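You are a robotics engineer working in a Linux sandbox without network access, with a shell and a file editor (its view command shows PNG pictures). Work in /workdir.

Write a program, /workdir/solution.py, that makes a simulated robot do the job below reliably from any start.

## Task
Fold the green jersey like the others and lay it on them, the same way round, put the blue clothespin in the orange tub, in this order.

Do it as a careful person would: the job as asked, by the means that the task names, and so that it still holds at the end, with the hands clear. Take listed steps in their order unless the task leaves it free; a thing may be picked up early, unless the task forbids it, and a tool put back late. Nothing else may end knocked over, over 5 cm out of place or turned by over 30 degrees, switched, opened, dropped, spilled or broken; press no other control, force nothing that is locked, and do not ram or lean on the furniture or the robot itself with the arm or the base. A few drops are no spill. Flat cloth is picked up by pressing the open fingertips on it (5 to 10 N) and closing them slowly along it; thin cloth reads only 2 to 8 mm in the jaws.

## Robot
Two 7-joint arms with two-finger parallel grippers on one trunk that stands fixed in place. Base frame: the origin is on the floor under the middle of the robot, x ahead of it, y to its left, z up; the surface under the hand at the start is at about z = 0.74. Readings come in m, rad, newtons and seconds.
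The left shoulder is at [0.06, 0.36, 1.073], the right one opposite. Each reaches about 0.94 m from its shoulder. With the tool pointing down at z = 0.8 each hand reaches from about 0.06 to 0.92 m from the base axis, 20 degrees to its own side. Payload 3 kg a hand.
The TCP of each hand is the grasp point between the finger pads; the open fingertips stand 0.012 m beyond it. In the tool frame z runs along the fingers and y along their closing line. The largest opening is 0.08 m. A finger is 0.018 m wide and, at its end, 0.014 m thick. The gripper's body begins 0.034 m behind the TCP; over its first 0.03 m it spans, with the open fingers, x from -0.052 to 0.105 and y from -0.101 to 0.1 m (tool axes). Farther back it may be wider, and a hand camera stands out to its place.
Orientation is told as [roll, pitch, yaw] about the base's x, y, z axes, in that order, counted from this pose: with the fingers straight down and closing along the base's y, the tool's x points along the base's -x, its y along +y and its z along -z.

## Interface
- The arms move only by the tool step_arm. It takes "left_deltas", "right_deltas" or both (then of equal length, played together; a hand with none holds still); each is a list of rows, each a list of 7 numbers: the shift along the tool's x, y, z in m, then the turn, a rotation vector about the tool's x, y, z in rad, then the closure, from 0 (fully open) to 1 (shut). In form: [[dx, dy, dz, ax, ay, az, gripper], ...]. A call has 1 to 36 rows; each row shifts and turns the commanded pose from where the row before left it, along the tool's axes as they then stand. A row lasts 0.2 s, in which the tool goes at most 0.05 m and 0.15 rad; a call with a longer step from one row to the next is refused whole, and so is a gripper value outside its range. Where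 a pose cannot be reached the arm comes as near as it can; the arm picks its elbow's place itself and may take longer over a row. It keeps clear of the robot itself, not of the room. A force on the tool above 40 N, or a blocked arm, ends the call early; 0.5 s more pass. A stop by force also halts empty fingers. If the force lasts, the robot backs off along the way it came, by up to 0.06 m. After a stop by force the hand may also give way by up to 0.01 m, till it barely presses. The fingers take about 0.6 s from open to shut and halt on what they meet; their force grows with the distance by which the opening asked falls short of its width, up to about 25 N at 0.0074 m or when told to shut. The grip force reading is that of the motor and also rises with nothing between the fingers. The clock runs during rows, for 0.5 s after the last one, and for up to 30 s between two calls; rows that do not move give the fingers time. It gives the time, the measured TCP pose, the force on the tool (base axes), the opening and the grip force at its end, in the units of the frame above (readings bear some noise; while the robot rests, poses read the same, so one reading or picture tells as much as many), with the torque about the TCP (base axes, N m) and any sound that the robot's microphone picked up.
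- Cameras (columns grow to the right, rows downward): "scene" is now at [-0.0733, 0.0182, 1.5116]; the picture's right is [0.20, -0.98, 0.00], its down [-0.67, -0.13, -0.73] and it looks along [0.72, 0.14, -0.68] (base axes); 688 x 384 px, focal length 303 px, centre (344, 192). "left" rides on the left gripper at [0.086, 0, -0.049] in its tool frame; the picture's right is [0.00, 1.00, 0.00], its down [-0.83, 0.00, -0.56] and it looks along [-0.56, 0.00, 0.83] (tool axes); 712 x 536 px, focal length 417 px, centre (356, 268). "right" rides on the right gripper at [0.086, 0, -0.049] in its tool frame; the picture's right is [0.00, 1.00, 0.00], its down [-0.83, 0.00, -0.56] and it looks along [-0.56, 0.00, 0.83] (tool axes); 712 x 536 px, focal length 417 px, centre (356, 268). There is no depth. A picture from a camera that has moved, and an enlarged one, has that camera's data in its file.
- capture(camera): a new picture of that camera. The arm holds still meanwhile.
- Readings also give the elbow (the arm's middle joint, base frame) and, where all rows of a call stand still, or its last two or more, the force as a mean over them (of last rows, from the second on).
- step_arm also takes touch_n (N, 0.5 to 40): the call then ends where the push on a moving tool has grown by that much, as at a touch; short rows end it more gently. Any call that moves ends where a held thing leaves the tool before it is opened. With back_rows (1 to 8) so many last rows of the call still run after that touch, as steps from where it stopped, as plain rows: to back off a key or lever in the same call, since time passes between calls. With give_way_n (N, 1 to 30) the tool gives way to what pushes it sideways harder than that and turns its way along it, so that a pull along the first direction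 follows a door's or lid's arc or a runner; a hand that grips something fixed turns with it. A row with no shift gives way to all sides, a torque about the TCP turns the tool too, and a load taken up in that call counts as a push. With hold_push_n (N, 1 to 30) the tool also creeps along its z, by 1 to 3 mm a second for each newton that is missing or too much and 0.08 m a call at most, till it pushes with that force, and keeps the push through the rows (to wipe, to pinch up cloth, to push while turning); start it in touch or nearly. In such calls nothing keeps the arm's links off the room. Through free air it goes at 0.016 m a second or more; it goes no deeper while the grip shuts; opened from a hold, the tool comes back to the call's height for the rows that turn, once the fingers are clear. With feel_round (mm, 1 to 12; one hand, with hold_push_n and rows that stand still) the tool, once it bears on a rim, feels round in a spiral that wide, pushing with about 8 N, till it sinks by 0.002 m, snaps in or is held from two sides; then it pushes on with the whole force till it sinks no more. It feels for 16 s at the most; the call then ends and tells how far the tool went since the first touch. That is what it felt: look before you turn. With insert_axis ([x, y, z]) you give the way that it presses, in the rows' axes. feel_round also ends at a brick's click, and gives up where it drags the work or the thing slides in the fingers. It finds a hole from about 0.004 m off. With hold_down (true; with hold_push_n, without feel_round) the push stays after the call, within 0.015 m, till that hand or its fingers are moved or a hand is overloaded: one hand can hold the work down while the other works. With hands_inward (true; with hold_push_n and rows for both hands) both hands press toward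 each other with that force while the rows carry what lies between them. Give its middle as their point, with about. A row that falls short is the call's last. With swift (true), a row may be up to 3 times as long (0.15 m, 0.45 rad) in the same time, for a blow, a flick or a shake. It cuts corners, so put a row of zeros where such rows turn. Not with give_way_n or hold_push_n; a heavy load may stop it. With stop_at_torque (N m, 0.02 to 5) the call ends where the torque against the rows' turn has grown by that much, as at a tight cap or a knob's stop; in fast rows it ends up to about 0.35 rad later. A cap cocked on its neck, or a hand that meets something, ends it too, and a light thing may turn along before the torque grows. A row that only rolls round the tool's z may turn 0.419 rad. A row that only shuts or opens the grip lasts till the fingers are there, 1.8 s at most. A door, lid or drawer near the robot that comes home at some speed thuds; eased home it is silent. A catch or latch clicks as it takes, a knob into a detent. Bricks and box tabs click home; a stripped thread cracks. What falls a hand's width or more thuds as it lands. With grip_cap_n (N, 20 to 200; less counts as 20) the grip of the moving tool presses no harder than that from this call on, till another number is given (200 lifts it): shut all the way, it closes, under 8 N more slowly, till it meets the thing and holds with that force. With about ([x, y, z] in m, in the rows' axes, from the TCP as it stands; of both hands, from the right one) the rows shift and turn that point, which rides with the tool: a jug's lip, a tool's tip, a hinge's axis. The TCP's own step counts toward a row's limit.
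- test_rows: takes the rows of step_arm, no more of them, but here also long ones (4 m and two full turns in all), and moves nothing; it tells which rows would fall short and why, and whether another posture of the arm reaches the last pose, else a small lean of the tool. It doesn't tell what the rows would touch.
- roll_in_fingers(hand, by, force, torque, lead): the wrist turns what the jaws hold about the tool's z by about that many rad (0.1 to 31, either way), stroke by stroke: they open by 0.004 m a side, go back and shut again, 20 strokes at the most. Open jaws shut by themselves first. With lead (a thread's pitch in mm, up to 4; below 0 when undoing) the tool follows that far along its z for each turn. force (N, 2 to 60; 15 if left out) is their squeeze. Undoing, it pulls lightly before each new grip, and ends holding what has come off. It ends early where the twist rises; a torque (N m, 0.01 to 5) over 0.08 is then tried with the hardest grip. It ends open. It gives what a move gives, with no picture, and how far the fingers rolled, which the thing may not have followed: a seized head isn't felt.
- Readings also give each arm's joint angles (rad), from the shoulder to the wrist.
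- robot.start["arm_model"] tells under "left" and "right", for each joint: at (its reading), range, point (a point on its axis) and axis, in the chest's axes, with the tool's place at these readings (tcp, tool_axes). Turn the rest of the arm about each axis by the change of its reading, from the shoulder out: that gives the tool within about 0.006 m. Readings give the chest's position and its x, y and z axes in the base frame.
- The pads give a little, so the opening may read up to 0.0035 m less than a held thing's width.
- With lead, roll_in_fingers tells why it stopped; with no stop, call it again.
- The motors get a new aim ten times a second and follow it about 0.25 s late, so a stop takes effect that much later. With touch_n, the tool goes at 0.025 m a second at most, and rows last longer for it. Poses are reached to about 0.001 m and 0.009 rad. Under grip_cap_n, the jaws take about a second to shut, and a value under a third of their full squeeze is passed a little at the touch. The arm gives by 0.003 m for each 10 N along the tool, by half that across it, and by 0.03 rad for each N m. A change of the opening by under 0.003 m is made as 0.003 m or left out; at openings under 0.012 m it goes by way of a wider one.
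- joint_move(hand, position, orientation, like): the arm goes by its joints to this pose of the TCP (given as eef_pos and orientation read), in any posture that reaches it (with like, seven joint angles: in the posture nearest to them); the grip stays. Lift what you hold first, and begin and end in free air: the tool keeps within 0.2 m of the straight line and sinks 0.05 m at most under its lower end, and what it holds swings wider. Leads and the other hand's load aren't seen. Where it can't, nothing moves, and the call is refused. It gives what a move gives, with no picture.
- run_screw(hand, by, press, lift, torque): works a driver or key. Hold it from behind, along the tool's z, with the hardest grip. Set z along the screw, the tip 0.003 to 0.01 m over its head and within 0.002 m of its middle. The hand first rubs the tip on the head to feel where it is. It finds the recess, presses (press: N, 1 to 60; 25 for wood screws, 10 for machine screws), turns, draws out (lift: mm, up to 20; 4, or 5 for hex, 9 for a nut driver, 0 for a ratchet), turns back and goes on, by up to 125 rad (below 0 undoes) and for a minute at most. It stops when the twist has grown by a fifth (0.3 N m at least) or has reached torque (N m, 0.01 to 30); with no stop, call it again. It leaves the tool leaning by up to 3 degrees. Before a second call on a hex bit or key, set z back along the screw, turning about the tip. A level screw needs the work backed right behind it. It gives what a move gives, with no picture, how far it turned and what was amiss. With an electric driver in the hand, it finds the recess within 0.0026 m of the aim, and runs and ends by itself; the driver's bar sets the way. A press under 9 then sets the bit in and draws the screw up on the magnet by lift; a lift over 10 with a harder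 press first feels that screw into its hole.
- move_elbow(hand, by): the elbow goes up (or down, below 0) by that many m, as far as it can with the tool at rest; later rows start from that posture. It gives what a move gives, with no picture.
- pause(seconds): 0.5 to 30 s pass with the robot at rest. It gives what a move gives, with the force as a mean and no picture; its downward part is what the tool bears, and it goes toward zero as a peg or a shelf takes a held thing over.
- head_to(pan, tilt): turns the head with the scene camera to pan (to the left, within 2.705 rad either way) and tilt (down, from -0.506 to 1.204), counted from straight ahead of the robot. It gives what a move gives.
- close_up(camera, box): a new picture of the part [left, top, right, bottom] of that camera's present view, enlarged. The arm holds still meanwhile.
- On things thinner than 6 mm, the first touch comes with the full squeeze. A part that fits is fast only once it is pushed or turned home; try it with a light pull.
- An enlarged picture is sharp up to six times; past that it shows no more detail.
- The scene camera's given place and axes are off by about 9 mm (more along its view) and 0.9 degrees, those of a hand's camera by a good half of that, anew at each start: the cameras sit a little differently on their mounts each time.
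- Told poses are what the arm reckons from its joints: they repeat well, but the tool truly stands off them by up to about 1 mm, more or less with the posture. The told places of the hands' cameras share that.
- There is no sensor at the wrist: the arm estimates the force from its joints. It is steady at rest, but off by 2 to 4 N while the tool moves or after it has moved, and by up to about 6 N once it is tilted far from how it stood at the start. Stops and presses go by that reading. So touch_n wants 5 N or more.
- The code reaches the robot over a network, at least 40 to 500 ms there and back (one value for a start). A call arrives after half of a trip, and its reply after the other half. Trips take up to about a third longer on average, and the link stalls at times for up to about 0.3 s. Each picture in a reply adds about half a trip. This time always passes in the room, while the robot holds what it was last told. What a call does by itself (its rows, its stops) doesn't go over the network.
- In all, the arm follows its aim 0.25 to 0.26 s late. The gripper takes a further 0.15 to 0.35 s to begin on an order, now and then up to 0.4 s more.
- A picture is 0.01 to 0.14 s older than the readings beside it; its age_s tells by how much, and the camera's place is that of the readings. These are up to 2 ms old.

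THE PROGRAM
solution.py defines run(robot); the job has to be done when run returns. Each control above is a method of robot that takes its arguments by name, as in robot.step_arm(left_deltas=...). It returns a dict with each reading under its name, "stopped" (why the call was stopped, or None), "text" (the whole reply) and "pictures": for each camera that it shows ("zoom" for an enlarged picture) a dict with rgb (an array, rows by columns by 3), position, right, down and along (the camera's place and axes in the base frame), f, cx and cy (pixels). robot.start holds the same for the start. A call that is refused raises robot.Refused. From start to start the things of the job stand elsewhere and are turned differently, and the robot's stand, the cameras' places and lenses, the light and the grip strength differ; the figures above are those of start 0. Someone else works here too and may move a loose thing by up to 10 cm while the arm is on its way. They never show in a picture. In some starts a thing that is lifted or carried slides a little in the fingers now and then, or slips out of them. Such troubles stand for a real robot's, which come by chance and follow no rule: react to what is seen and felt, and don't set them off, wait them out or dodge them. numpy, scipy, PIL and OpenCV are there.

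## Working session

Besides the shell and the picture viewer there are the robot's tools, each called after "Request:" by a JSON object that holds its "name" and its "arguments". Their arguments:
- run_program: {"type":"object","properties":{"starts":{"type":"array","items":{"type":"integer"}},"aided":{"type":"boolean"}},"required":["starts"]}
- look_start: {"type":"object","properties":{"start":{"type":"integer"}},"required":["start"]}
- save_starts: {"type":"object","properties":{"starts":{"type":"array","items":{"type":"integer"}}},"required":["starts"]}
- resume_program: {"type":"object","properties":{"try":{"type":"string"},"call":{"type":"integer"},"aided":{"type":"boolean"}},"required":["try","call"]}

Start 0 reads:
t: 0.0
left_eef_pos: [0.487, 0.3743, 1.0167]
left_orientation: [0.0, 0.0, 0.0]
left_force: [0.0, 0.0, 0.0]
left_torque: [0.0, 0.0, 0.0]
left_finger_gap: 0.0799
left_grasp_force: 0.1
left_joint angles: [-0.054, -0.293, 0.021, 2.538, 0.009, 0.895, -0.038]
left_elbow: [0.048, 0.3581, 1.3991]
right_eef_pos: [0.619, -0.1077, 1.0236]
right_orientation: [0.0, 0.0, 0.0]
right_force: [0.0, 0.0, 0.0]
right_torque: [0.0, 0.0, 0.0]
right_finger_gap: 0.0799
right_grasp_force: 0.1
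right_joint angles: [0.358, 0.239, 0.07, 1.881, -0.019, 1.023, 0.436]
right_elbow: [0.2029, -0.3001, 1.3607]
chest position: [0.0, 0.0, 1.073]
chest axes: [[1.0, 0.0, 0.0], [0.0, 1.0, 0.0], [0.0, 0.0, 1.0]]
head pan, tilt: [0.197, 0.745]
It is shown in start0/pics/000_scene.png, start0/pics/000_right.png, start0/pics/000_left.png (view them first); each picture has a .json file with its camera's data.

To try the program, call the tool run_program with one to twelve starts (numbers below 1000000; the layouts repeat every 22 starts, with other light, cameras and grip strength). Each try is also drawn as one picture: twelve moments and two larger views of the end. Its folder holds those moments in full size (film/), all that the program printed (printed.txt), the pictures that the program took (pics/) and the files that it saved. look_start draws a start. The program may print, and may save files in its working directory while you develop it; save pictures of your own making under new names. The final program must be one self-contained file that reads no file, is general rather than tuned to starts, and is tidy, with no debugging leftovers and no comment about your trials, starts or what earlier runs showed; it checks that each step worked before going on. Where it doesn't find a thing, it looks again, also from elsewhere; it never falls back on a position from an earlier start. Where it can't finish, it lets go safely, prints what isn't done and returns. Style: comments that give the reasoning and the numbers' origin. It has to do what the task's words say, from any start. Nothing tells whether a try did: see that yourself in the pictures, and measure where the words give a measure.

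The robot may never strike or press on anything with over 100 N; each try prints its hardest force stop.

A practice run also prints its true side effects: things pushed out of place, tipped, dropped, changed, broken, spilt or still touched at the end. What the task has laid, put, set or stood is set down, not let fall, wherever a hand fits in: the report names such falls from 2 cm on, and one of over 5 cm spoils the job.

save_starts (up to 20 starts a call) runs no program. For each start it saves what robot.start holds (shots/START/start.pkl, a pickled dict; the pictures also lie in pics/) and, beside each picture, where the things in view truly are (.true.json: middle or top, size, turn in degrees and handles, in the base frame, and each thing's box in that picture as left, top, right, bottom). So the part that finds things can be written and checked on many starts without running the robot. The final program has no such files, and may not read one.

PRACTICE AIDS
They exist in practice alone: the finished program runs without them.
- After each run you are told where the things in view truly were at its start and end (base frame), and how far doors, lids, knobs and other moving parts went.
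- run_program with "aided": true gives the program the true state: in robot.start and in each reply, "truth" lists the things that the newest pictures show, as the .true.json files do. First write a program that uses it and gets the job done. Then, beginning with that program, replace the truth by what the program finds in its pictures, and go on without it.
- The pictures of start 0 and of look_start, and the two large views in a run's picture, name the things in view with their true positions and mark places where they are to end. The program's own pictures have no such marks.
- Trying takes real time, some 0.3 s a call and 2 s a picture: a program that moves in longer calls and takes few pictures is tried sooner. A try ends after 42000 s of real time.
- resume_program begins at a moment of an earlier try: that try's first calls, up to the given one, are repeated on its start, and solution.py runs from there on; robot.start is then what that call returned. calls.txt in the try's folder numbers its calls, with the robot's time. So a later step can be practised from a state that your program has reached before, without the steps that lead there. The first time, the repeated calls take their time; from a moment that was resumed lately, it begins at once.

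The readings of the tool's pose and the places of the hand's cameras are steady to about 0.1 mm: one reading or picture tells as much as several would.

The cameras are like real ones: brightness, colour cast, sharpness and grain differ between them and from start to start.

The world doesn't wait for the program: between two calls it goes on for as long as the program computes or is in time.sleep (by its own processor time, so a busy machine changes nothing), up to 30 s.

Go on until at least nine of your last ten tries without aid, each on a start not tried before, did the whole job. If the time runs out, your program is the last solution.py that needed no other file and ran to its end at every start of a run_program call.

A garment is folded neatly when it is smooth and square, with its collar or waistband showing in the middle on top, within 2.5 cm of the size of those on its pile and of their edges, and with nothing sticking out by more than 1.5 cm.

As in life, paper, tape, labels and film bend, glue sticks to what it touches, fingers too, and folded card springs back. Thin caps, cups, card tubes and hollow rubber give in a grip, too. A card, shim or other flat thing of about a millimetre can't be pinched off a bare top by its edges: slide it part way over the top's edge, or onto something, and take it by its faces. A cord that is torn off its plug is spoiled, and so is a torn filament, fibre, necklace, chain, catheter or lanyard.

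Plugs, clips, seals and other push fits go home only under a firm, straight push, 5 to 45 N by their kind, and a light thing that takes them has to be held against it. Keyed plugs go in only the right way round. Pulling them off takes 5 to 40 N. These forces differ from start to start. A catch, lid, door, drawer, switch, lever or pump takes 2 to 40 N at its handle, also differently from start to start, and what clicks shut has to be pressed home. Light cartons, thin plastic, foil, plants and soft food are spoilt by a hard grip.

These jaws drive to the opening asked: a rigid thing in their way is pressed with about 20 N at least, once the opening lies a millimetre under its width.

```bash
cd /workdir; ls -laR . | head -50; cat start0/pics/*.json; nproc; free -g; python3 -c "import numpy, scipy, cv2, PIL; print(numpy.__version__, scipy.__version__, cv2.__version__, PIL.__version__)"; python3 --version
```

```text
.:
total 16
drwxr-xr-x  4 agent agent 4096 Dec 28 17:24 .
drwxr-xr-x 22 root  root  4096 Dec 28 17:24 ..
drwxr-xr-x  2 agent agent 4096 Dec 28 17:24 pics
drwxr-xr-x  3 agent agent 4096 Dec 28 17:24 start0

./pics:
total 8
drwxr-xr-x 2 agent agent 4096 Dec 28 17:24 .
drwxr-xr-x 4 agent agent 4096 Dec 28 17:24 ..

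./start0:
total 12
drwxr-xr-x 3 agent agent 4096 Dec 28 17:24 .
drwxr-xr-x 4 agent agent 4096 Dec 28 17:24 ..
drwxr-xr-x 2 agent agent 4096 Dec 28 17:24 pics

./start0/pics:
total 1440
drwxr-xr-x 2 agent agent   4096 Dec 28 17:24 .
drwxr-xr-x 3 agent agent   4096 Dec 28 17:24 ..
-rw-r--r-- 1 agent agent    192 Jan  1  1970 000_left.json
-rw-r--r-- 1 agent agent 520555 Jan  1  1970 000_left.png
-rw-r--r-- 1 agent agent    194 Jan  1  1970 000_right.json
-rw-r--r-- 1 agent agent 491698 Jan  1  1970 000_right.png
-rw-r--r-- 1 agent agent    199 Jan  1  1970 000_scene.json
-rw-r--r-- 1 agent agent 432897 Jan  1  1970 000_scene.png
{"position": [0.4009, 0.374, 1.0653], "right": [-0.0007, 1.0, -0.0004], "down": [0.8259, 0.0007, 0.5637], "along": [0.5637, 0.0, -0.8259], "f": 416.9, "cx": 356.0, "cy": 268.0, "age_s": 0.049}{"position": [0.5333, -0.1079, 1.0725], "right": [-0.0004, 1.0, -0.0003], "down": [0.8261, 0.0004, 0.5636], "along": [0.5636, -0.0, -0.8261], "f": 416.9, "cx": 356.0, "cy": 268.0, "age_s": 0.05}{"position": [-0.0733, 0.0182, 1.5116], "right": [0.1962, -0.9806, 0.0], "down": [-0.6654, -0.1331, -0.7345], "along": [0.7202, 0.1441, -0.6786], "f": 303.3, "cx": 344.0, "cy": 192.0, "age_s": 0.034}2
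               total        used        free      shared  buff/cache   available
Mem:               3           0           3           0           0           3
Swap:              0           0           0
2.3.5 1.16.1 4.12.0 12.3.0
Python 3.13.15
```

View /workdir/start0/pics/000_scene.png

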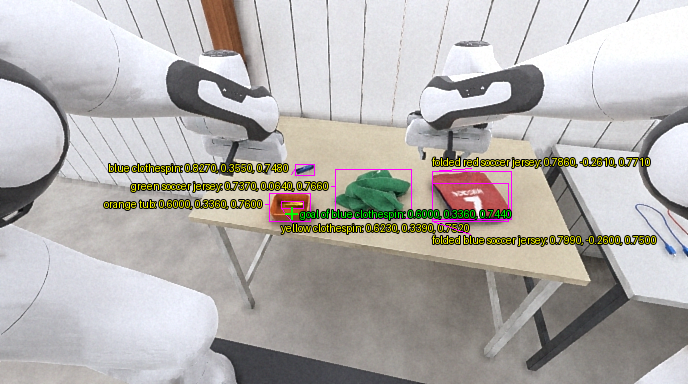

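View /workdir/start0/pics/000_right.png

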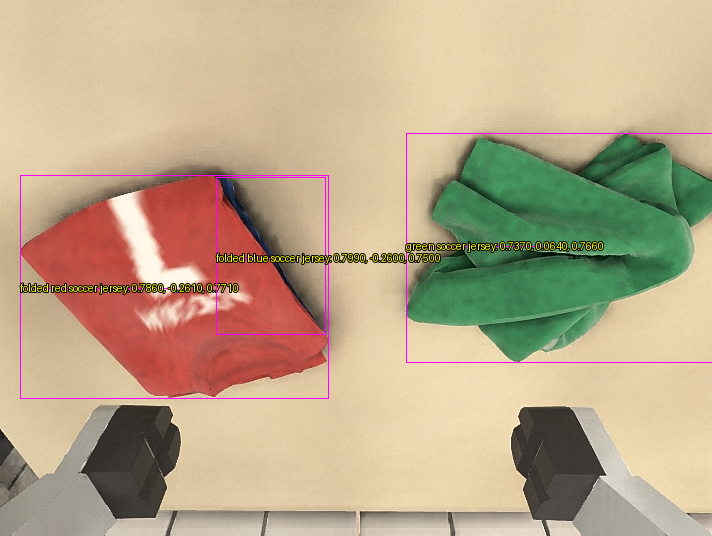

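View /workdir/start0/pics/000_left.png

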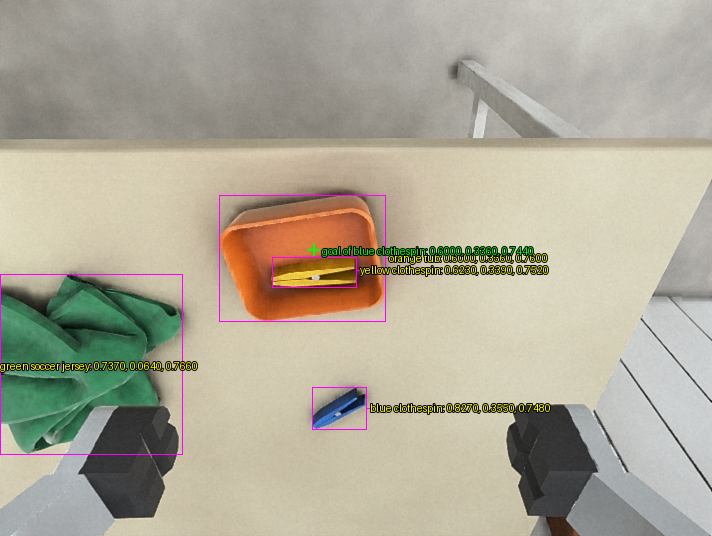

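Request:
{"name": "save_starts", "arguments": {"starts": [0,1,2,3,4,5,6,7,8,9,10,11,12,13,14,15,16,17,18,19]}}

```text
shots/0: start.pkl, pics/000_scene.true.json, pics/000_right.true.json, pics/000_left.true.json
shots/1: start.pkl, pics/000_scene.true.json, pics/000_right.true.json, pics/000_left.true.json
shots/2: start.pkl, pics/000_scene.true.json, pics/000_right.true.json, pics/000_left.true.json
shots/3: start.pkl, pics/000_scene.true.json, pics/000_right.true.json, pics/000_left.true.json
shots/4: start.pkl, pics/000_scene.true.json, pics/000_right.true.json, pics/000_left.true.json
shots/5: start.pkl, pics/000_scene.true.json, pics/000_right.true.json, pics/000_left.true.json
shots/6: start.pkl, pics/000_scene.true.json, pics/000_right.true.json, pics/000_left.true.json
shots/7: start.pkl, pics/000_scene.true.json, pics/000_right.true.json, pics/000_left.true.json
shots/8: start.pkl, pics/000_scene.true.json, pics/000_right.true.json, pics/000_left.true.json
shots/9: start.pkl, pics/000_scene.true.json, pics/000_right.true.json, pics/000_left.true.json
shots/10: start.pkl, pics/000_scene.true.json, pics/000_right.true.json, pics/000_left.true.json
shots/11: start.pkl, pics/000_scene.true.json, pics/000_right.true.json, pics/000_left.true.json
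shots/12: start.pkl, pics/000_scene.true.json, pics/000_right.true.json, pics/000_left.true.json
shots/13: start.pkl, pics/000_scene.true.json, pics/000_right.true.json, pics/000_left.true.json
shots/14: start.pkl, pics/000_scene.true.json, pics/000_right.true.json, pics/000_left.true.json
shots/15: start.pkl, pics/000_scene.true.json, pics/000_right.true.json, pics/000_left.true.json
shots/16: start.pkl, pics/000_scene.true.json, pics/000_right.true.json, pics/000_left.true.json
shots/17: start.pkl, pics/000_scene.true.json, pics/000_right.true.json, pics/000_left.true.json
shots/18: start.pkl, pics/000_scene.true.json, pics/000_right.true.json, pics/000_left.true.json
shots/19: start.pkl, pics/000_scene.true.json, pics/000_right.true.json, pics/000_left.true.json
```

```bash
cd /workdir; ls -R shots | head -40; which gcc g++ cc clang; pip list 2>/dev/null
```

```text
shots:
0
1
10
11
12
13
14
15
16
17
18
19
2
3
4
5
6
7
8
9

shots/0:
pics
start.pkl

shots/0/pics:
000_left.json
000_left.png
000_left.true.json
000_right.json
000_right.png
000_right.true.json
000_scene.json
000_scene.png
000_scene.true.json

shots/1:
pics
start.pklwhich: no gcc in (/usr/local/sbin:/usr/local/bin:/usr/sbin:/usr/bin:/sbin:/bin)
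which: no g++ in (/usr/local/sbin:/usr/local/bin:/usr/sbin:/usr/bin:/sbin:/bin)
which: no cc in (/usr/local/sbin:/usr/local/bin:/usr/sbin:/usr/bin:/sbin:/bin)
which: no clang in (/usr/local/sbin:/usr/local/bin:/usr/sbin:/usr/bin:/sbin:/bin)
```

Request:
{"name": "save_starts", "arguments": {"starts": [20,21,22,23]}}

```text
shots/20: start.pkl, pics/000_scene.true.json, pics/000_right.true.json, pics/000_left.true.json
shots/21: start.pkl, pics/000_scene.true.json, pics/000_right.true.json, pics/000_left.true.json
shots/22: start.pkl, pics/000_scene.true.json, pics/000_right.true.json, pics/000_left.true.json
shots/23: start.pkl, pics/000_scene.true.json, pics/000_right.true.json, pics/000_left.true.json
```

```bash
cd /workdir; cat shots/0/pics/000_scene.true.json; echo; python3 -c "
import pickle
d=pickle.load(open('shots/0/start.pkl','rb'))
for k,v in d.items():
    if k=='pictures':
        for c,p in v.items(): print(c,{a:(b.shape if a=='rgb' else b) for a,b in p.items()})
    else: print(k,repr(v))
"; python3 -c "help('modules')" 2>/dev/null | tail -70
```

```text
{"time_s": 0.0, "things": [{"name": "green soccer jersey", "centre": [0.737, 0.064, 0.766], "corners": [[0.674, 0.199, 0.748], [0.632, -0.01, 0.746], [0.789, -0.059, 0.769], [0.833, 0.136, 0.743]], "top_z": 0.82, "own_corners": [[0.693, 0.024, 0.746], [0.702, 0.076, 0.742], [0.757, 0.036, 0.741], [0.686, 0.201, 0.747]], "lies_open": 0.2, "neck": [0.761, 0.114, 0.742], "box": [335, 169, 411, 218]}, {"name": "blue clothespin", "centre": [0.827, 0.355, 0.748], "size": [0.076, 0.018, 0.016], "yaw": -49.0, "tilt": 0, "foot_top_z": [0.74, 0.755], "box": [295, 164, 314, 175]}, {"name": "pin tub", "top": [0.6, 0.336, 0.744], "size": [0.111, 0.086], "yaw": -81.0}, {"name": "orange tub", "centre": [0.6, 0.336,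 0.76], "size": [0.125, 0.1, 0.04], "yaw": -81.0, "tilt": 0, "foot_top_z": [0.74, 0.78], "box": [269, 193, 310, 221]}, {"name": "yellow clothespin", "centre": [0.623, 0.339, 0.752], "size": [0.076, 0.018, 0.016], "yaw": -85.0, "tilt": 0, "foot_top_z": [0.744, 0.759], "box": [281, 201, 303, 208]}, {"name": "folded red soccer jersey", "centre": [0.786, -0.261, 0.771], "size": [0.215, 0.244, 0.021], "yaw": -69.0, "tilt": 0, "foot_top_z": [0.761, 0.781], "box": [432, 171, 511, 219]}, {"name": "folded blue soccer jersey", "centre": [0.799, -0.26, 0.75], "size": [0.215, 0.244, 0.021], "yaw": -72.0, "tilt": 0, "foot_top_z": [0.738, 0.762], "box": [432, 183, 508, 221]}]}
stopped None
text 't: 0.0\nleft_eef_pos: [0.487, 0.3743, 1.0167]\nleft_orientation: [0.0, 0.0, 0.0]\nleft_force: [0.0, 0.0, 0.0]\nleft_torque: [0.0, 0.0, 0.0]\nleft_finger_gap: 0.0799\nleft_grasp_force: 0.1\nleft_joint angles: [-0.054, -0.293, 0.021, 2.538, 0.009, 0.895, -0.038]\nleft_elbow: [0.048, 0.3581, 1.3991]\nright_eef_pos: [0.619, -0.1077, 1.0236]\nright_orientation: [0.0, 0.0, 0.0]\nright_force: [0.0, 0.0, 0.0]\nright_torque: [0.0, 0.0, 0.0]\nright_finger_gap: 0.0799\nright_grasp_force: 0.1\nright_joint angles: [0.358, 0.239, 0.07, 1.881, -0.019, 1.023, 0.436]\nright_elbow: [0.2029, -0.3001, 1.3607]\nchest position: [0.0, 0.0, 1.073]\nchest axes: [[1.0, 0.0, 0.0], [0.0, 1.0, 0.0], [0.0, 0.0, 1.0]]\nhead pan, tilt: [0.197, 0.745]'
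t 0.0
left_eef_pos [0.487, 0.3743, 1.0167]
left_orientation [0.0, 0.0, 0.0]
left_force [0.0, 0.0, 0.0]
left_torque [0.0, 0.0, 0.0]
left_finger_gap 0.0799
left_grasp_force 0.1
left_joint angles [-0.054, -0.293, 0.021, 2.538, 0.009, 0.895, -0.038]
left_elbow [0.048, 0.3581, 1.3991]
right_eef_pos [0.619, -0.1077, 1.0236]
right_orientation [0.0, 0.0, 0.0]
right_force [0.0, 0.0, 0.0]
right_torque [0.0, 0.0, 0.0]
right_finger_gap 0.0799
right_grasp_force 0.1
right_joint angles [0.358, 0.239, 0.07, 1.881, -0.019, 1.023, 0.436]
right_elbow [0.2029, -0.3001, 1.3607]
chest position [0.0, 0.0, 1.073]
chest axes [[1.0, 0.0, 0.0], [0.0, 1.0, 0.0], [0.0, 0.0, 1.0]]
head pan, tilt [0.197, 0.745]
scene {'position': array([-0.0733,  0.0182,  1.5116]), 'right': array([ 0.1962, -0.9806,  0.    ]), 'down': array([-0.6654, -0.1331, -0.7345]), 'along': array([ 0.7202,  0.1441, -0.6786]), 'f': 303.3, 'cx': 344.0, 'cy': 192.0, 'age_s': 0.034, 'rgb': (384, 688, 3)}
right {'position': array([ 0.5333, -0.1079,  1.0725]), 'right': array([-4.e-04,  1.e+00, -3.e-04]), 'down': array([8.261e-01, 4.000e-04, 5.636e-01]), 'along': array([ 0.5636, -0.    , -0.8261]), 'f': 416.9, 'cx': 356.0, 'cy': 268.0, 'age_s': 0.05, 'rgb': (536, 712, 3)}
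left {'position': array([0.4009, 0.374 , 1.0653]), 'right': array([-7.e-04,  1.e+00, -4.e-04]), 'down': array([8.259e-01, 7.000e-04, 5.637e-01]), 'along': array([ 0.5637,  0.    , -0.8259]), 'f': 416.9, 'cx': 356.0, 'cy': 268.0, 'age_s': 0.049, 'rgb': (536, 712, 3)}
arm_model {'left': {'at': [-0.05498, -0.29252, 0.02147, 2.53858, 0.0082, 0.89518, -0.0391], 'range': [[-2.86234, 2.86234], [-1.72788, 1.72788], [-2.86234, 2.86234], [0.10472, 3.03687], [-2.86234, 2.86234], [-0.57596, 3.12414], [-3.64774, 2.07694]], 'point': [[0.06, 0.36, 0.0], [0.06, 0.36, 0.0], [-0.031, 0.355, 0.3026], [0.048, 0.3576, 0.3264], [0.399, 0.3707, 0.1507], [0.399, 0.3707, 0.1507], [0.487, 0.3742, 0.0437]], 'axis': [[0.0, 0.0, -1.0], [-0.0549, 0.9985, 0.0], [0.2879, 0.0158, -0.9575], [-0.0344, 0.9994, 0.0062], [-0.7799, -0.0307, 0.6251], [-0.0395, 0.9992, -0.0002], [-0.0003, 0.0002, 1.0]], 'slides': [False, False, False, False, False, False, False], 'tcp': [0.487, 0.3742, -0.0563], 'tool_axes': [[-1.0, -0.0005, -0.0003], [-0.0005, 1.0, -0.0002], [0.0003, -0.0002, -1.0]]}, 'right': {'at': [0.35849, 0.23876, 0.07034, 1.88129, -0.01955, 1.02206, 0.43703], 'range': [[-2.86234, 2.86234], [-1.72788, 1.72788], [-2.86234, 2.86234], [0.10472, 3.03687], [-2.86234, 2.86234], [-0.57596, 3.12414], [-3.64774, 2.07694]], 'point': [[0.06, -0.36, 0.0], [0.06, -0.36, 0.0], [0.13, -0.3338, 0.307], [0.2028, -0.3003, 0.2876], [0.5394, -0.1449, 0.1577], [0.5394, -0.1449, 0.1577], [0.6191, -0.1077, 0.0507]], 'axis': [[0.0, 0.0, 1.0], [-0.3508, 0.9365, 0.0], [0.2215, 0.083, 0.9716], [-0.4138, 0.9102, 0.0166], [0.7731, 0.361, -0.5215], [-0.4232, 0.9061, -0.0001], [0.0001, 0.0, -1.0]], 'slides': [False, False, False, False, False, False, False], 'tcp': [0.6191, -0.1077, -0.0493], 'tool_axes': [[-1.0, 0.0001, -0.0001], [0.0001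, 1.0, 0.0], [0.0001, 0.0, -1.0]]}}
_blake2             _testclinic_limited gettext             shlex
_bz2                _testexternalinspection glfw                shutil
_codecs             _testimportmultiple glob                signal
_codecs_cn          _testinternalcapi   graphlib            site
_codecs_hk          _testlimitedcapi    grp                 smtplib
_codecs_iso2022     _testmultiphase     gzip                socket
_codecs_jp          _testsinglephase    hashlib             socketserver
_codecs_kr          _thread             heapq               sqlite3
_codecs_tw          _threading_local    hmac                sre_compile
_collections        _tokenize           html                sre_constants
_collections_abc    _tracemalloc        http                sre_parse
_colorize           _typing             idlelib             ssl
_compat_pickle      _uuid               imaplib             stat
_compression        _warnings           importlib           statistics
_contextvars        _weakref            importlib_resources string
_csv                _weakrefset         inspect             stringprep
_ctypes             _xxtestfuzz         io                  struct
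_ctypes_test        _zoneinfo           ipaddress           subprocess
_curses             abc                 itertools           symtable
_curses_panel       absl                json                sys
_datetime           antigravity         keyword             sysconfig
_dbm                argparse            linecache           syslog
_decimal            array               locale              tabnanny
_elementtree        ast                 logging             tarfile
_functools          asyncio             lzma                tempfile
_gdbm               atexit              mailbox             termios
_hashlib            base64              marshal             test
_heapq              bdb                 math                textwrap
_imp                binascii            mimetypes           this
_interpchannels     bisect              mmap                threading
_interpqueues       builtins            modulefinder        time
_interpreters       bz2                 mujoco              timeit
_io                 cProfile            multiprocessing     tkinter
_ios_support        calendar            netrc               token
_json               cmath               ntpath              tokenize
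_locale             cmd                 nturl2path          tomllib
_lsprof             code                numbers             trace
_lzma               codecs              numpy               traceback
_markupbase         codeop              opcode              tracemalloc
_md5                collections         operator            tty
_multibytecodec     colorsys            optparse            turtle
_multiprocessing    compileall          os                  turtledemo
_opcode             concurrent          pathlib             types
_opcode_metadata    configparser        pdb                 typing
_operator           contextlib          pickle              typing_extensions
_osx_support        contextvars         pickletools         unicodedata
_pickle             copy                pkgutil             unittest
_posixshmem         copyreg             platform            urllib
_posixsubprocess    csv                 plistlib            uuid
_py_abc             ctypes              poplib              venv
_pydatetime         curses              posix               warnings
_pydecimal          cv2                 posixpath           wave
_pyio               dataclasses         pprint              weakref
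_pylong             datetime            profile             webbrowser
_pyrepl             dbm                 pstats              wsgiref
_queue              decimal             pty                 xml
_random             difflib             pwd                 xmlrpc
_sha1               dis                 py_compile          xxlimited
_sha2               doctest             pyclbr              xxlimited_35
_sha3               email               pydoc               xxsubtype
_signal             encodings           pydoc_data          zipapp
_sitebuiltins       ensurepip           pyexpat             zipfile
_socket             enum                queue               zipimport
_sqlite3            errno               quopri              zipp
_sre                etils               random              zlib
_ssl                faulthandler        re                  zoneinfo

Enter any module name to get more help.  Or, type "modules spam" to search
for modules whose name or summary contain the string "spam".
```

```bash
cd /workdir; mkdir -p tools view; cat > tools/mont.py <<'E'
import sys,cv2,numpy as np
def mont(ims,cols,out,scale=1.0,labels=None):
    L=[]
    for i,im in enumerate(ims):
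        if isinstance(im,str):
            lab=im[-28:]; im=cv2.imread(im)
        else: lab=''
        if labels: lab=labels[i]
        if im.ndim==2: im=cv2.cvtColor(im,cv2.COLOR_GRAY2BGR)
        im=cv2.resize(im,None,fx=scale,fy=scale,interpolation=cv2.INTER_AREA)
        cv2.putText(im,str(lab),(3,14),0,0.45,(0,0,0),3);cv2.putText(im,str(lab),(3,14),0,0.45,(0,255,255),1)
        L.append(im)
    h=max(i.shape[0] for i in L);w=max(i.shape[1] for i in L)
    rows=(len(L)+cols-1)//cols
    M=np.zeros((rows*h,cols*w,3),np.uint8)
    for i,im in enumerate(L):
        M[i//cols*h:i//cols*h+im.shape[0],i%cols*w:i%cols*w+im.shape[1]]=im
    cv2.imwrite(out,M)
if __name__=='__main__':
    mont(sys.argv[4:],int(sys.argv[2]),sys.argv[1],float(sys.argv[3]))
E
python3 - <<'E'
import sys;sys.path.insert(0,'tools')
from mont import *
import json,pickle
mont([f'shots/{i}/pics/000_scene.png' for i in range(12)],3,'view/a.png',0.9)
mont([f'shots/{i}/pics/000_scene.png' for i in range(12,24)],3,'view/b.png',0.9)
for i in range(24):
    d=pickle.load(open(f'shots/{i}/start.pkl','rb'))
    print(i,d['left_eef_pos'],d['right_eef_pos'],d['chest position'],d['head pan, tilt'],d['pictures']['scene']['f'],d['pictures']['left']['f'])
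    T={}
    for c in ('scene','left','right'):
        for t in json.load(open(f'shots/{i}/pics/000_{c}.true.json'))['things']: T[t['name']]=t
    for t in T.values():
        print('    ',t['name'],t.get('centre'),t.get('size'),t.get('yaw'),t.get('foot_top_z',''),t.get('lies_open',''),t.get('top_z',''))
E
```

```text
0 [0.487, 0.3743, 1.0167] [0.619, -0.1077, 1.0236] [0.0, 0.0, 1.073] [0.197, 0.745] 303.3 416.9
     green soccer jersey [0.737, 0.064, 0.766] None None  0.2 0.82
     blue clothespin [0.827, 0.355, 0.748] [0.076, 0.018, 0.016] -49.0 [0.74, 0.755]  
     pin tub None [0.111, 0.086] -81.0   
     orange tub [0.6, 0.336, 0.76] [0.125, 0.1, 0.04] -81.0 [0.74, 0.78]  
     yellow clothespin [0.623, 0.339, 0.752] [0.076, 0.018, 0.016] -85.0 [0.744, 0.759]  
     folded red soccer jersey [0.786, -0.261, 0.771] [0.215, 0.244, 0.021] -69.0 [0.761, 0.781]  
     folded blue soccer jersey [0.799, -0.26, 0.75] [0.215, 0.244, 0.021] -72.0 [0.738, 0.762]  
1 [0.5465, 0.3956, 1.0543] [0.4838, -0.0325, 1.0934] [-0.0, -0.0001, 1.0731] [0.429, 0.703] 309.8 416.9
     green soccer jersey [0.737, 0.064, 0.766] None None  0.2 0.82
     blue clothespin [0.79, 0.365, 0.748] [0.076, 0.018, 0.016] -59.0 [0.74, 0.755]  
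     pin tub None [0.111, 0.086] -77.0   
     orange tub [0.652, 0.37, 0.76] [0.125, 0.1, 0.04] -77.0 [0.74, 0.78]  
     yellow clothespin [0.674, 0.375, 0.752] [0.076, 0.018, 0.016] -81.0 [0.744, 0.759]  
     folded red soccer jersey [0.697, -0.253, 0.771] [0.215, 0.244, 0.021] -92.0 [0.761, 0.781]  
2 [0.577, 0.285, 1.1006] [0.5439, -0.1398, 1.0143] [0.0001, 0.0001, 1.0731] [-0.049, 0.771] 307.0 416.9
     green soccer jersey [0.737, -0.136, 0.766] None None  0.2 0.82
     blue clothespin [0.818, 0.231, 0.748] [0.076, 0.018, 0.016] -79.0 [0.74, 0.755]  
     pin tub None [0.111, 0.086] -80.0   
     orange tub [0.678, 0.254, 0.76] [0.125, 0.1, 0.04] -80.0 [0.74, 0.78]  
     yellow clothespin [0.7, 0.258, 0.752] [0.076, 0.018, 0.016] -84.0 [0.744, 0.759]  
     folded red soccer jersey [0.774, -0.419, 0.771] [0.215, 0.244, 0.021] -111.0 [0.761, 0.781]  
3 [0.4599, 0.2601, 1.0824] [0.5513, -0.1903, 1.0359] [0.0001, 0.0001, 1.0731] [0.045, 0.745] 253.0 416.9
     green soccer jersey [0.737, -0.136, 0.766] None None  0.2 0.82
     blue clothespin [0.836, 0.167, 0.748] [0.076, 0.018, 0.016] -96.0 [0.74, 0.755]  
     pin tub None [0.111, 0.086] -94.0   
     orange tub [0.653, 0.225, 0.76] [0.125, 0.1, 0.04] -94.0 [0.74, 0.78]  
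     yellow clothespin [0.676, 0.223, 0.752] [0.076, 0.018, 0.016] -98.0 [0.744, 0.759]  
4 [0.5142, 0.2622, 1.0852] [0.5472, -0.1184, 1.0057] [0.0, 0.0, 1.0729] [0.014, 0.784] 278.6 416.9
     green soccer jersey [0.737, -0.036, 0.766] None None  0.2 0.82
     blue clothespin [0.843, 0.287, 0.748] [0.076, 0.018, 0.016] -110.0 [0.74, 0.755]  
     pin tub None [0.111, 0.086] -75.0   
     orange tub [0.668, 0.29, 0.76] [0.125, 0.1, 0.04] -75.0 [0.74, 0.78]  
     yellow clothespin [0.69, 0.296, 0.752] [0.076, 0.018, 0.016] -79.0 [0.744, 0.759]  
     folded red soccer jersey [0.761, -0.366, 0.771] [0.215, 0.244, 0.021] -84.0 [0.761, 0.781]  
     folded blue soccer jersey [0.775, -0.369, 0.75] [0.215, 0.244, 0.021] -87.0 [0.738, 0.762]  
5 [0.6106, 0.2806, 1.0698] [0.5481, -0.2504, 1.064] [-0.0, -0.0001, 1.0729] [0.019, 0.757] 269.6 416.9
     green soccer jersey [0.737, -0.136, 0.766] None None  0.2 0.82
     blue clothespin [0.736, 0.189, 0.748] [0.076, 0.018, 0.016] -74.0 [0.74, 0.755]  
     pin tub None [0.111, 0.086] -83.0   
     orange tub [0.627, 0.229, 0.76] [0.125, 0.1, 0.04] -83.0 [0.74, 0.78]  
     yellow clothespin [0.65, 0.231, 0.752] [0.076, 0.018, 0.016] -87.0 [0.744, 0.759]  
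     folded red soccer jersey [0.715, -0.478, 0.771] [0.215, 0.244, 0.021] -60.0 [0.761, 0.781]  
     folded blue soccer jersey [0.727, -0.479, 0.75] [0.215, 0.244, 0.021] -63.0 [0.738, 0.762]  
6 [0.6305, 0.2318, 1.0669] [0.595, -0.2969, 1.0138] [-0.0002, 0.0, 1.0731] [-0.152, 0.813] 293.4 416.9
     green soccer jersey [0.737, -0.236, 0.766] None None  0.2 0.82
     blue clothespin [0.803, 0.177, 0.748] [0.076, 0.018, 0.016] -107.0 [0.74, 0.755]  
     pin tub None [0.111, 0.086] -65.0   
     yellow clothespin [0.624, 0.155, 0.752] [0.076, 0.018, 0.016] -69.0 [0.744, 0.759]  
     orange tub [0.603, 0.146, 0.76] [0.125, 0.1, 0.04] -65.0 [0.74, 0.78]  
     folded red soccer jersey [0.726, -0.519, 0.771] [0.215, 0.244, 0.021] -100.0 [0.761, 0.781]  
     folded blue soccer jersey [0.734, -0.535, 0.75] [0.215, 0.244, 0.021] -103.0 [0.738, 0.762]  
7 [0.5513, 0.3586, 1.0924] [0.5944, -0.1574, 1.0172] [-0.0, -0.0001, 1.0729] [-0.056, 0.803] 244.5 416.9
     green soccer jersey [0.737, -0.136, 0.766] None None  0.2 0.82
     blue clothespin [0.747, 0.258, 0.748] [0.076, 0.018, 0.016] -59.0 [0.74, 0.755]  
     pin tub None [0.111, 0.086] -117.0   
     orange tub [0.608, 0.244, 0.76] [0.125, 0.1, 0.04] -117.0 [0.74, 0.78]  
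     yellow clothespin [0.629, 0.233, 0.752] [0.076, 0.018, 0.016] -121.0 [0.744, 0.759]  
     folded red soccer jersey [0.692, -0.508, 0.771] [0.215, 0.244, 0.021] -77.0 [0.761, 0.781]  
8 [0.6441, 0.2017, 1.0923] [0.4833, -0.2828, 1.0846] [0.0002, 0.0, 1.0729] [-0.166, 0.768] 243.3 416.9
     green soccer jersey [0.737, -0.236, 0.766] None None  0.2 0.82
     blue clothespin [0.744, 0.025, 0.748] [0.076, 0.018, 0.016] -84.0 [0.74, 0.755]  
     pin tub None [0.111, 0.086] -59.0   
     orange tub [0.683, 0.16, 0.76] [0.125, 0.1, 0.04] -59.0 [0.74, 0.78]  
     yellow clothespin [0.702, 0.171, 0.752] [0.076, 0.018, 0.016] -63.0 [0.744, 0.759]  
9 [0.6124, 0.2896, 1.0555] [0.6601, -0.2293, 1.0542] [-0.0001, 0.0, 1.0731] [-0.03, 0.754] 288.3 416.9
     green soccer jersey [0.737, -0.136, 0.766] None None  0.2 0.82
     blue clothespin [0.777, 0.197, 0.748] [0.076, 0.018, 0.016] -75.0 [0.74, 0.755]  
     pin tub None [0.111, 0.086] -106.0   
     orange tub [0.647, 0.216, 0.76] [0.125, 0.1, 0.04] -106.0 [0.74, 0.78]  
     yellow clothespin [0.669, 0.21, 0.752] [0.076, 0.018, 0.016] -110.0 [0.744, 0.759]  
     folded red soccer jersey [0.766, -0.417, 0.771] [0.215, 0.244, 0.021] -74.0 [0.761, 0.781]  
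     folded blue soccer jersey [0.78, -0.415, 0.75] [0.215, 0.244, 0.021] -76.0 [0.738, 0.762]  
10 [0.612, 0.2548, 1.0085] [0.5483, -0.3083, 1.0764] [0.0001, -0.0002, 1.0728] [-0.005, 0.789] 252.1 416.9
     green soccer jersey [0.737, -0.236, 0.766] None None  0.2 0.82
     blue clothespin [0.802, 0.174, 0.748] [0.076, 0.018, 0.016] -86.0 [0.74, 0.755]  
     pin tub None [0.111, 0.086] -93.0   
     orange tub [0.663, 0.102, 0.76] [0.125, 0.1, 0.04] -93.0 [0.74, 0.78]  
     yellow clothespin [0.686, 0.101, 0.752] [0.076, 0.018, 0.016] -97.0 [0.744, 0.759]  
11 [0.4593, 0.2583, 1.0911] [0.5808, -0.116, 1.0744] [0.0, -0.0, 1.073] [0.253, 0.815] 246.2 416.9
     green soccer jersey [0.737, -0.036, 0.766] None None  0.2 0.82
     blue clothespin [0.819, 0.251, 0.748] [0.076, 0.018, 0.016] -72.0 [0.74, 0.755]  
     pin tub None [0.111, 0.086] -62.0   
     orange tub [0.677, 0.35, 0.76] [0.125, 0.1, 0.04] -62.0 [0.74, 0.78]  
     yellow clothespin [0.697, 0.361, 0.752] [0.076, 0.018, 0.016] -66.0 [0.744, 0.759]  
12 [0.5702, 0.1407, 1.1036] [0.5719, -0.273, 1.0107] [-0.0001, 0.0, 1.073] [-0.003, 0.763] 276.7 416.9
     green soccer jersey [0.737, -0.236, 0.766] None None  0.2 0.82
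     blue clothespin [0.757, 0.04, 0.748] [0.076, 0.018, 0.016] -59.0 [0.74, 0.755]  
     pin tub None [0.111, 0.086] -92.0   
     orange tub [0.632, 0.192, 0.76] [0.125, 0.1, 0.04] -92.0 [0.74, 0.78]  
     yellow clothespin [0.655, 0.191, 0.752] [0.076, 0.018, 0.016] -96.0 [0.744, 0.759]  
13 [0.4828, 0.0503, 1.031] [0.3726, -0.3799, 1.0425] [0.0001, 0.0, 1.0727] [-0.236, 0.747] 290.0 416.9
     green soccer jersey [0.737, -0.436, 0.766] None None  0.2 0.82
     blue clothespin [0.722, -0.023, 0.748] [0.076, 0.018, 0.016] -95.0 [0.74, 0.755]  
     pin tub None [0.111, 0.086] -82.0   
     orange tub [0.66, -0.169, 0.76] [0.125, 0.1, 0.04] -82.0 [0.74, 0.78]  
     yellow clothespin [0.683, -0.165, 0.752] [0.076, 0.018, 0.016] -86.0 [0.744, 0.759]  
14 [0.5138, 0.1426, 1.0178] [0.4981, -0.2833, 1.0676] [-0.0, 0.0, 1.073] [-0.054, 0.731] 273.5 416.9
     green soccer jersey [0.787, -0.186, 0.766] None None  0.2 0.82
     blue clothespin [0.828, 0.182, 0.748] [0.076, 0.018, 0.016] -117.0 [0.74, 0.755]  
     pin tub None [0.111, 0.086] -125.0   
     orange tub [0.688, 0.09, 0.76] [0.125, 0.1, 0.04] -125.0 [0.74, 0.78]  
     yellow clothespin [0.706, 0.077, 0.752] [0.076, 0.018, 0.016] -129.0 [0.744, 0.759]  
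15 [0.5175, 0.1226, 1.0379] [0.6066, -0.2833, 1.0777] [-0.0002, -0.0001, 1.0729] [-0.136, 0.771] 254.3 416.9
     green soccer jersey [0.737, -0.236, 0.766] None None  0.2 0.82
     blue clothespin [0.772, 0.109, 0.748] [0.076, 0.018, 0.016] -61.0 [0.74, 0.755]  
     pin tub None [0.111, 0.086] -85.0   
     orange tub [0.66, 0.076, 0.76] [0.125, 0.1, 0.04] -85.0 [0.74, 0.78]  
     yellow clothespin [0.682, 0.078, 0.752] [0.076, 0.018, 0.016] -89.0 [0.744, 0.759]  
16 [0.4906, 0.2735, 1.0988] [0.4808, -0.2311, 1.0387] [0.0002, -0.0, 1.0732] [-0.113, 0.801] 308.2 416.9
     green soccer jersey [0.737, -0.136, 0.766] None None  0.2 0.82
     blue clothespin [0.808, 0.142, 0.748] [0.076, 0.018, 0.016] -93.0 [0.74, 0.755]  
     pin tub None [0.111, 0.086] -124.0   
     orange tub [0.624, 0.17, 0.76] [0.125, 0.1, 0.04] -124.0 [0.74, 0.78]  
     yellow clothespin [0.643, 0.157, 0.752] [0.076, 0.018, 0.016] -128.0 [0.744, 0.759]  
17 [0.594, 0.3436, 1.0121] [0.4817, -0.06, 1.0011] [0.0001, 0.0, 1.073] [0.115, 0.771] 230.7 416.9
     green soccer jersey [0.737, -0.036, 0.766] None None  0.2 0.82
     blue clothespin [0.729, 0.319, 0.748] [0.076, 0.018, 0.016] -85.0 [0.74, 0.755]  
     pin tub None [0.111, 0.086] -116.0   
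     orange tub [0.607, 0.344, 0.76] [0.125, 0.1, 0.04] -116.0 [0.74, 0.78]  
     yellow clothespin [0.627, 0.334, 0.752] [0.076, 0.018, 0.016] -120.0 [0.744, 0.759]  
18 [0.5998, 0.2097, 1.0426] [0.5214, -0.213, 1.0881] [-0.0, -0.0, 1.073] [-0.401, 0.689] 240.8 416.9
     green soccer jersey [0.737, -0.236, 0.766] None None  0.2 0.82
     blue clothespin [0.765, 0.176, 0.748] [0.076, 0.018, 0.016] -65.0 [0.74, 0.755]  
     pin tub None [0.111, 0.086] -82.0   
     orange tub [0.618, 0.143, 0.76] [0.125, 0.1, 0.04] -82.0 [0.74, 0.78]  
     yellow clothespin [0.641, 0.146, 0.752] [0.076, 0.018, 0.016] -86.0 [0.744, 0.759]  
19 [0.5565, 0.2986, 1.0127] [0.5147, -0.1566, 1.0469] [0.0, 0.0, 1.073] [0.168, 0.787] 241.6 416.9
     green soccer jersey [0.737, -0.036, 0.766] None None  0.2 0.82
     blue clothespin [0.73, 0.297, 0.748] [0.076, 0.018, 0.016] -71.0 [0.74, 0.755]  
     pin tub None [0.111, 0.086] -112.0   
     orange tub [0.608, 0.3, 0.76] [0.125, 0.1, 0.04] -112.0 [0.74, 0.78]  
     yellow clothespin [0.629, 0.291, 0.752] [0.076, 0.018, 0.016] -116.0 [0.744, 0.759]  
     folded red soccer jersey [0.758, -0.392, 0.771] [0.215, 0.244, 0.021] -69.0 [0.761, 0.781]  
20 [0.6708, 0.1541, 1.0655] [0.5043, -0.2694, 1.0105] [0.0, -0.0001, 1.0728] [-0.077, 0.768] 242.3 416.9
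     green soccer jersey [0.787, -0.286, 0.766] None None  0.2 0.82
     blue clothespin [0.799, 0.132, 0.748] [0.076, 0.018, 0.016] -46.0 [0.74, 0.755]  
     pin tub None [0.111, 0.086] -70.0   
     orange tub [0.674, 0.028, 0.76] [0.125, 0.1, 0.04] -70.0 [0.74, 0.78]  
     yellow clothespin [0.696, 0.035, 0.752] [0.076, 0.018, 0.016] -74.0 [0.744, 0.759]  
21 [0.4882, 0.1902, 1.0642] [0.5738, -0.173, 1.009] [0.0, 0.0001, 1.0732] [-0.082, 0.799] 262.3 416.9
     green soccer jersey [0.737, -0.136, 0.766] None None  0.2 0.82
     blue clothespin [0.696, 0.268, 0.748] [0.076, 0.018, 0.016] -74.0 [0.74, 0.755]  
     pin tub None [0.111, 0.086] -97.0   
     orange tub [0.598, 0.12, 0.76] [0.125, 0.1, 0.04] -97.0 [0.74, 0.78]  
     yellow clothespin [0.621, 0.117, 0.752] [0.076, 0.018, 0.016] -101.0 [0.744, 0.759]  
     folded red soccer jersey [0.766, -0.489, 0.771] [0.215, 0.244, 0.021] -87.0 [0.761, 0.781]  
22 [0.3903, 0.3426, 1.0773] [0.5931, -0.025, 1.0089] [-0.0, 0.0001, 1.0727] [0.117, 0.791] 253.2 416.9
     green soccer jersey [0.737, 0.064, 0.766] None None  0.2 0.82
     blue clothespin [0.827, 0.355, 0.748] [0.076, 0.018, 0.016] -49.0 [0.74, 0.755]  
     pin tub None [0.111, 0.086] -81.0   
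     orange tub [0.6, 0.336, 0.76] [0.125, 0.1, 0.04] -81.0 [0.74, 0.78]  
     folded red soccer jersey [0.786, -0.261, 0.771] [0.215, 0.244, 0.021] -69.0 [0.761, 0.781]  
     yellow clothespin [0.623, 0.339, 0.752] [0.076, 0.018, 0.016] -85.0 [0.744, 0.759]  
     folded blue soccer jersey [0.799, -0.26, 0.75] [0.215, 0.244, 0.021] -72.0 [0.738, 0.762]  
23 [0.4354, 0.3141, 1.0464] [0.669, -0.1395, 1.0354] [0.0, 0.0, 1.073] [0.269, 0.775] 297.4 416.9
     green soccer jersey [0.737, 0.064, 0.766] None None  0.2 0.82
     blue clothespin [0.79, 0.365, 0.748] [0.076, 0.018, 0.016] -59.0 [0.74, 0.755]  
     pin tub None [0.111, 0.086] -77.0   
     folded red soccer jersey [0.697, -0.253, 0.771] [0.215, 0.244, 0.021] -92.0 [0.761, 0.781]  
     folded blue soccer jersey [0.706, -0.263, 0.75] [0.215, 0.244, 0.021] -95.0 [0.738, 0.762]  
     orange tub [0.652, 0.37, 0.76] [0.125, 0.1, 0.04] -77.0 [0.74, 0.78]  
     yellow clothespin [0.674, 0.375, 0.752] [0.076, 0.018, 0.016] -81.0 [0.744, 0.759]  
```

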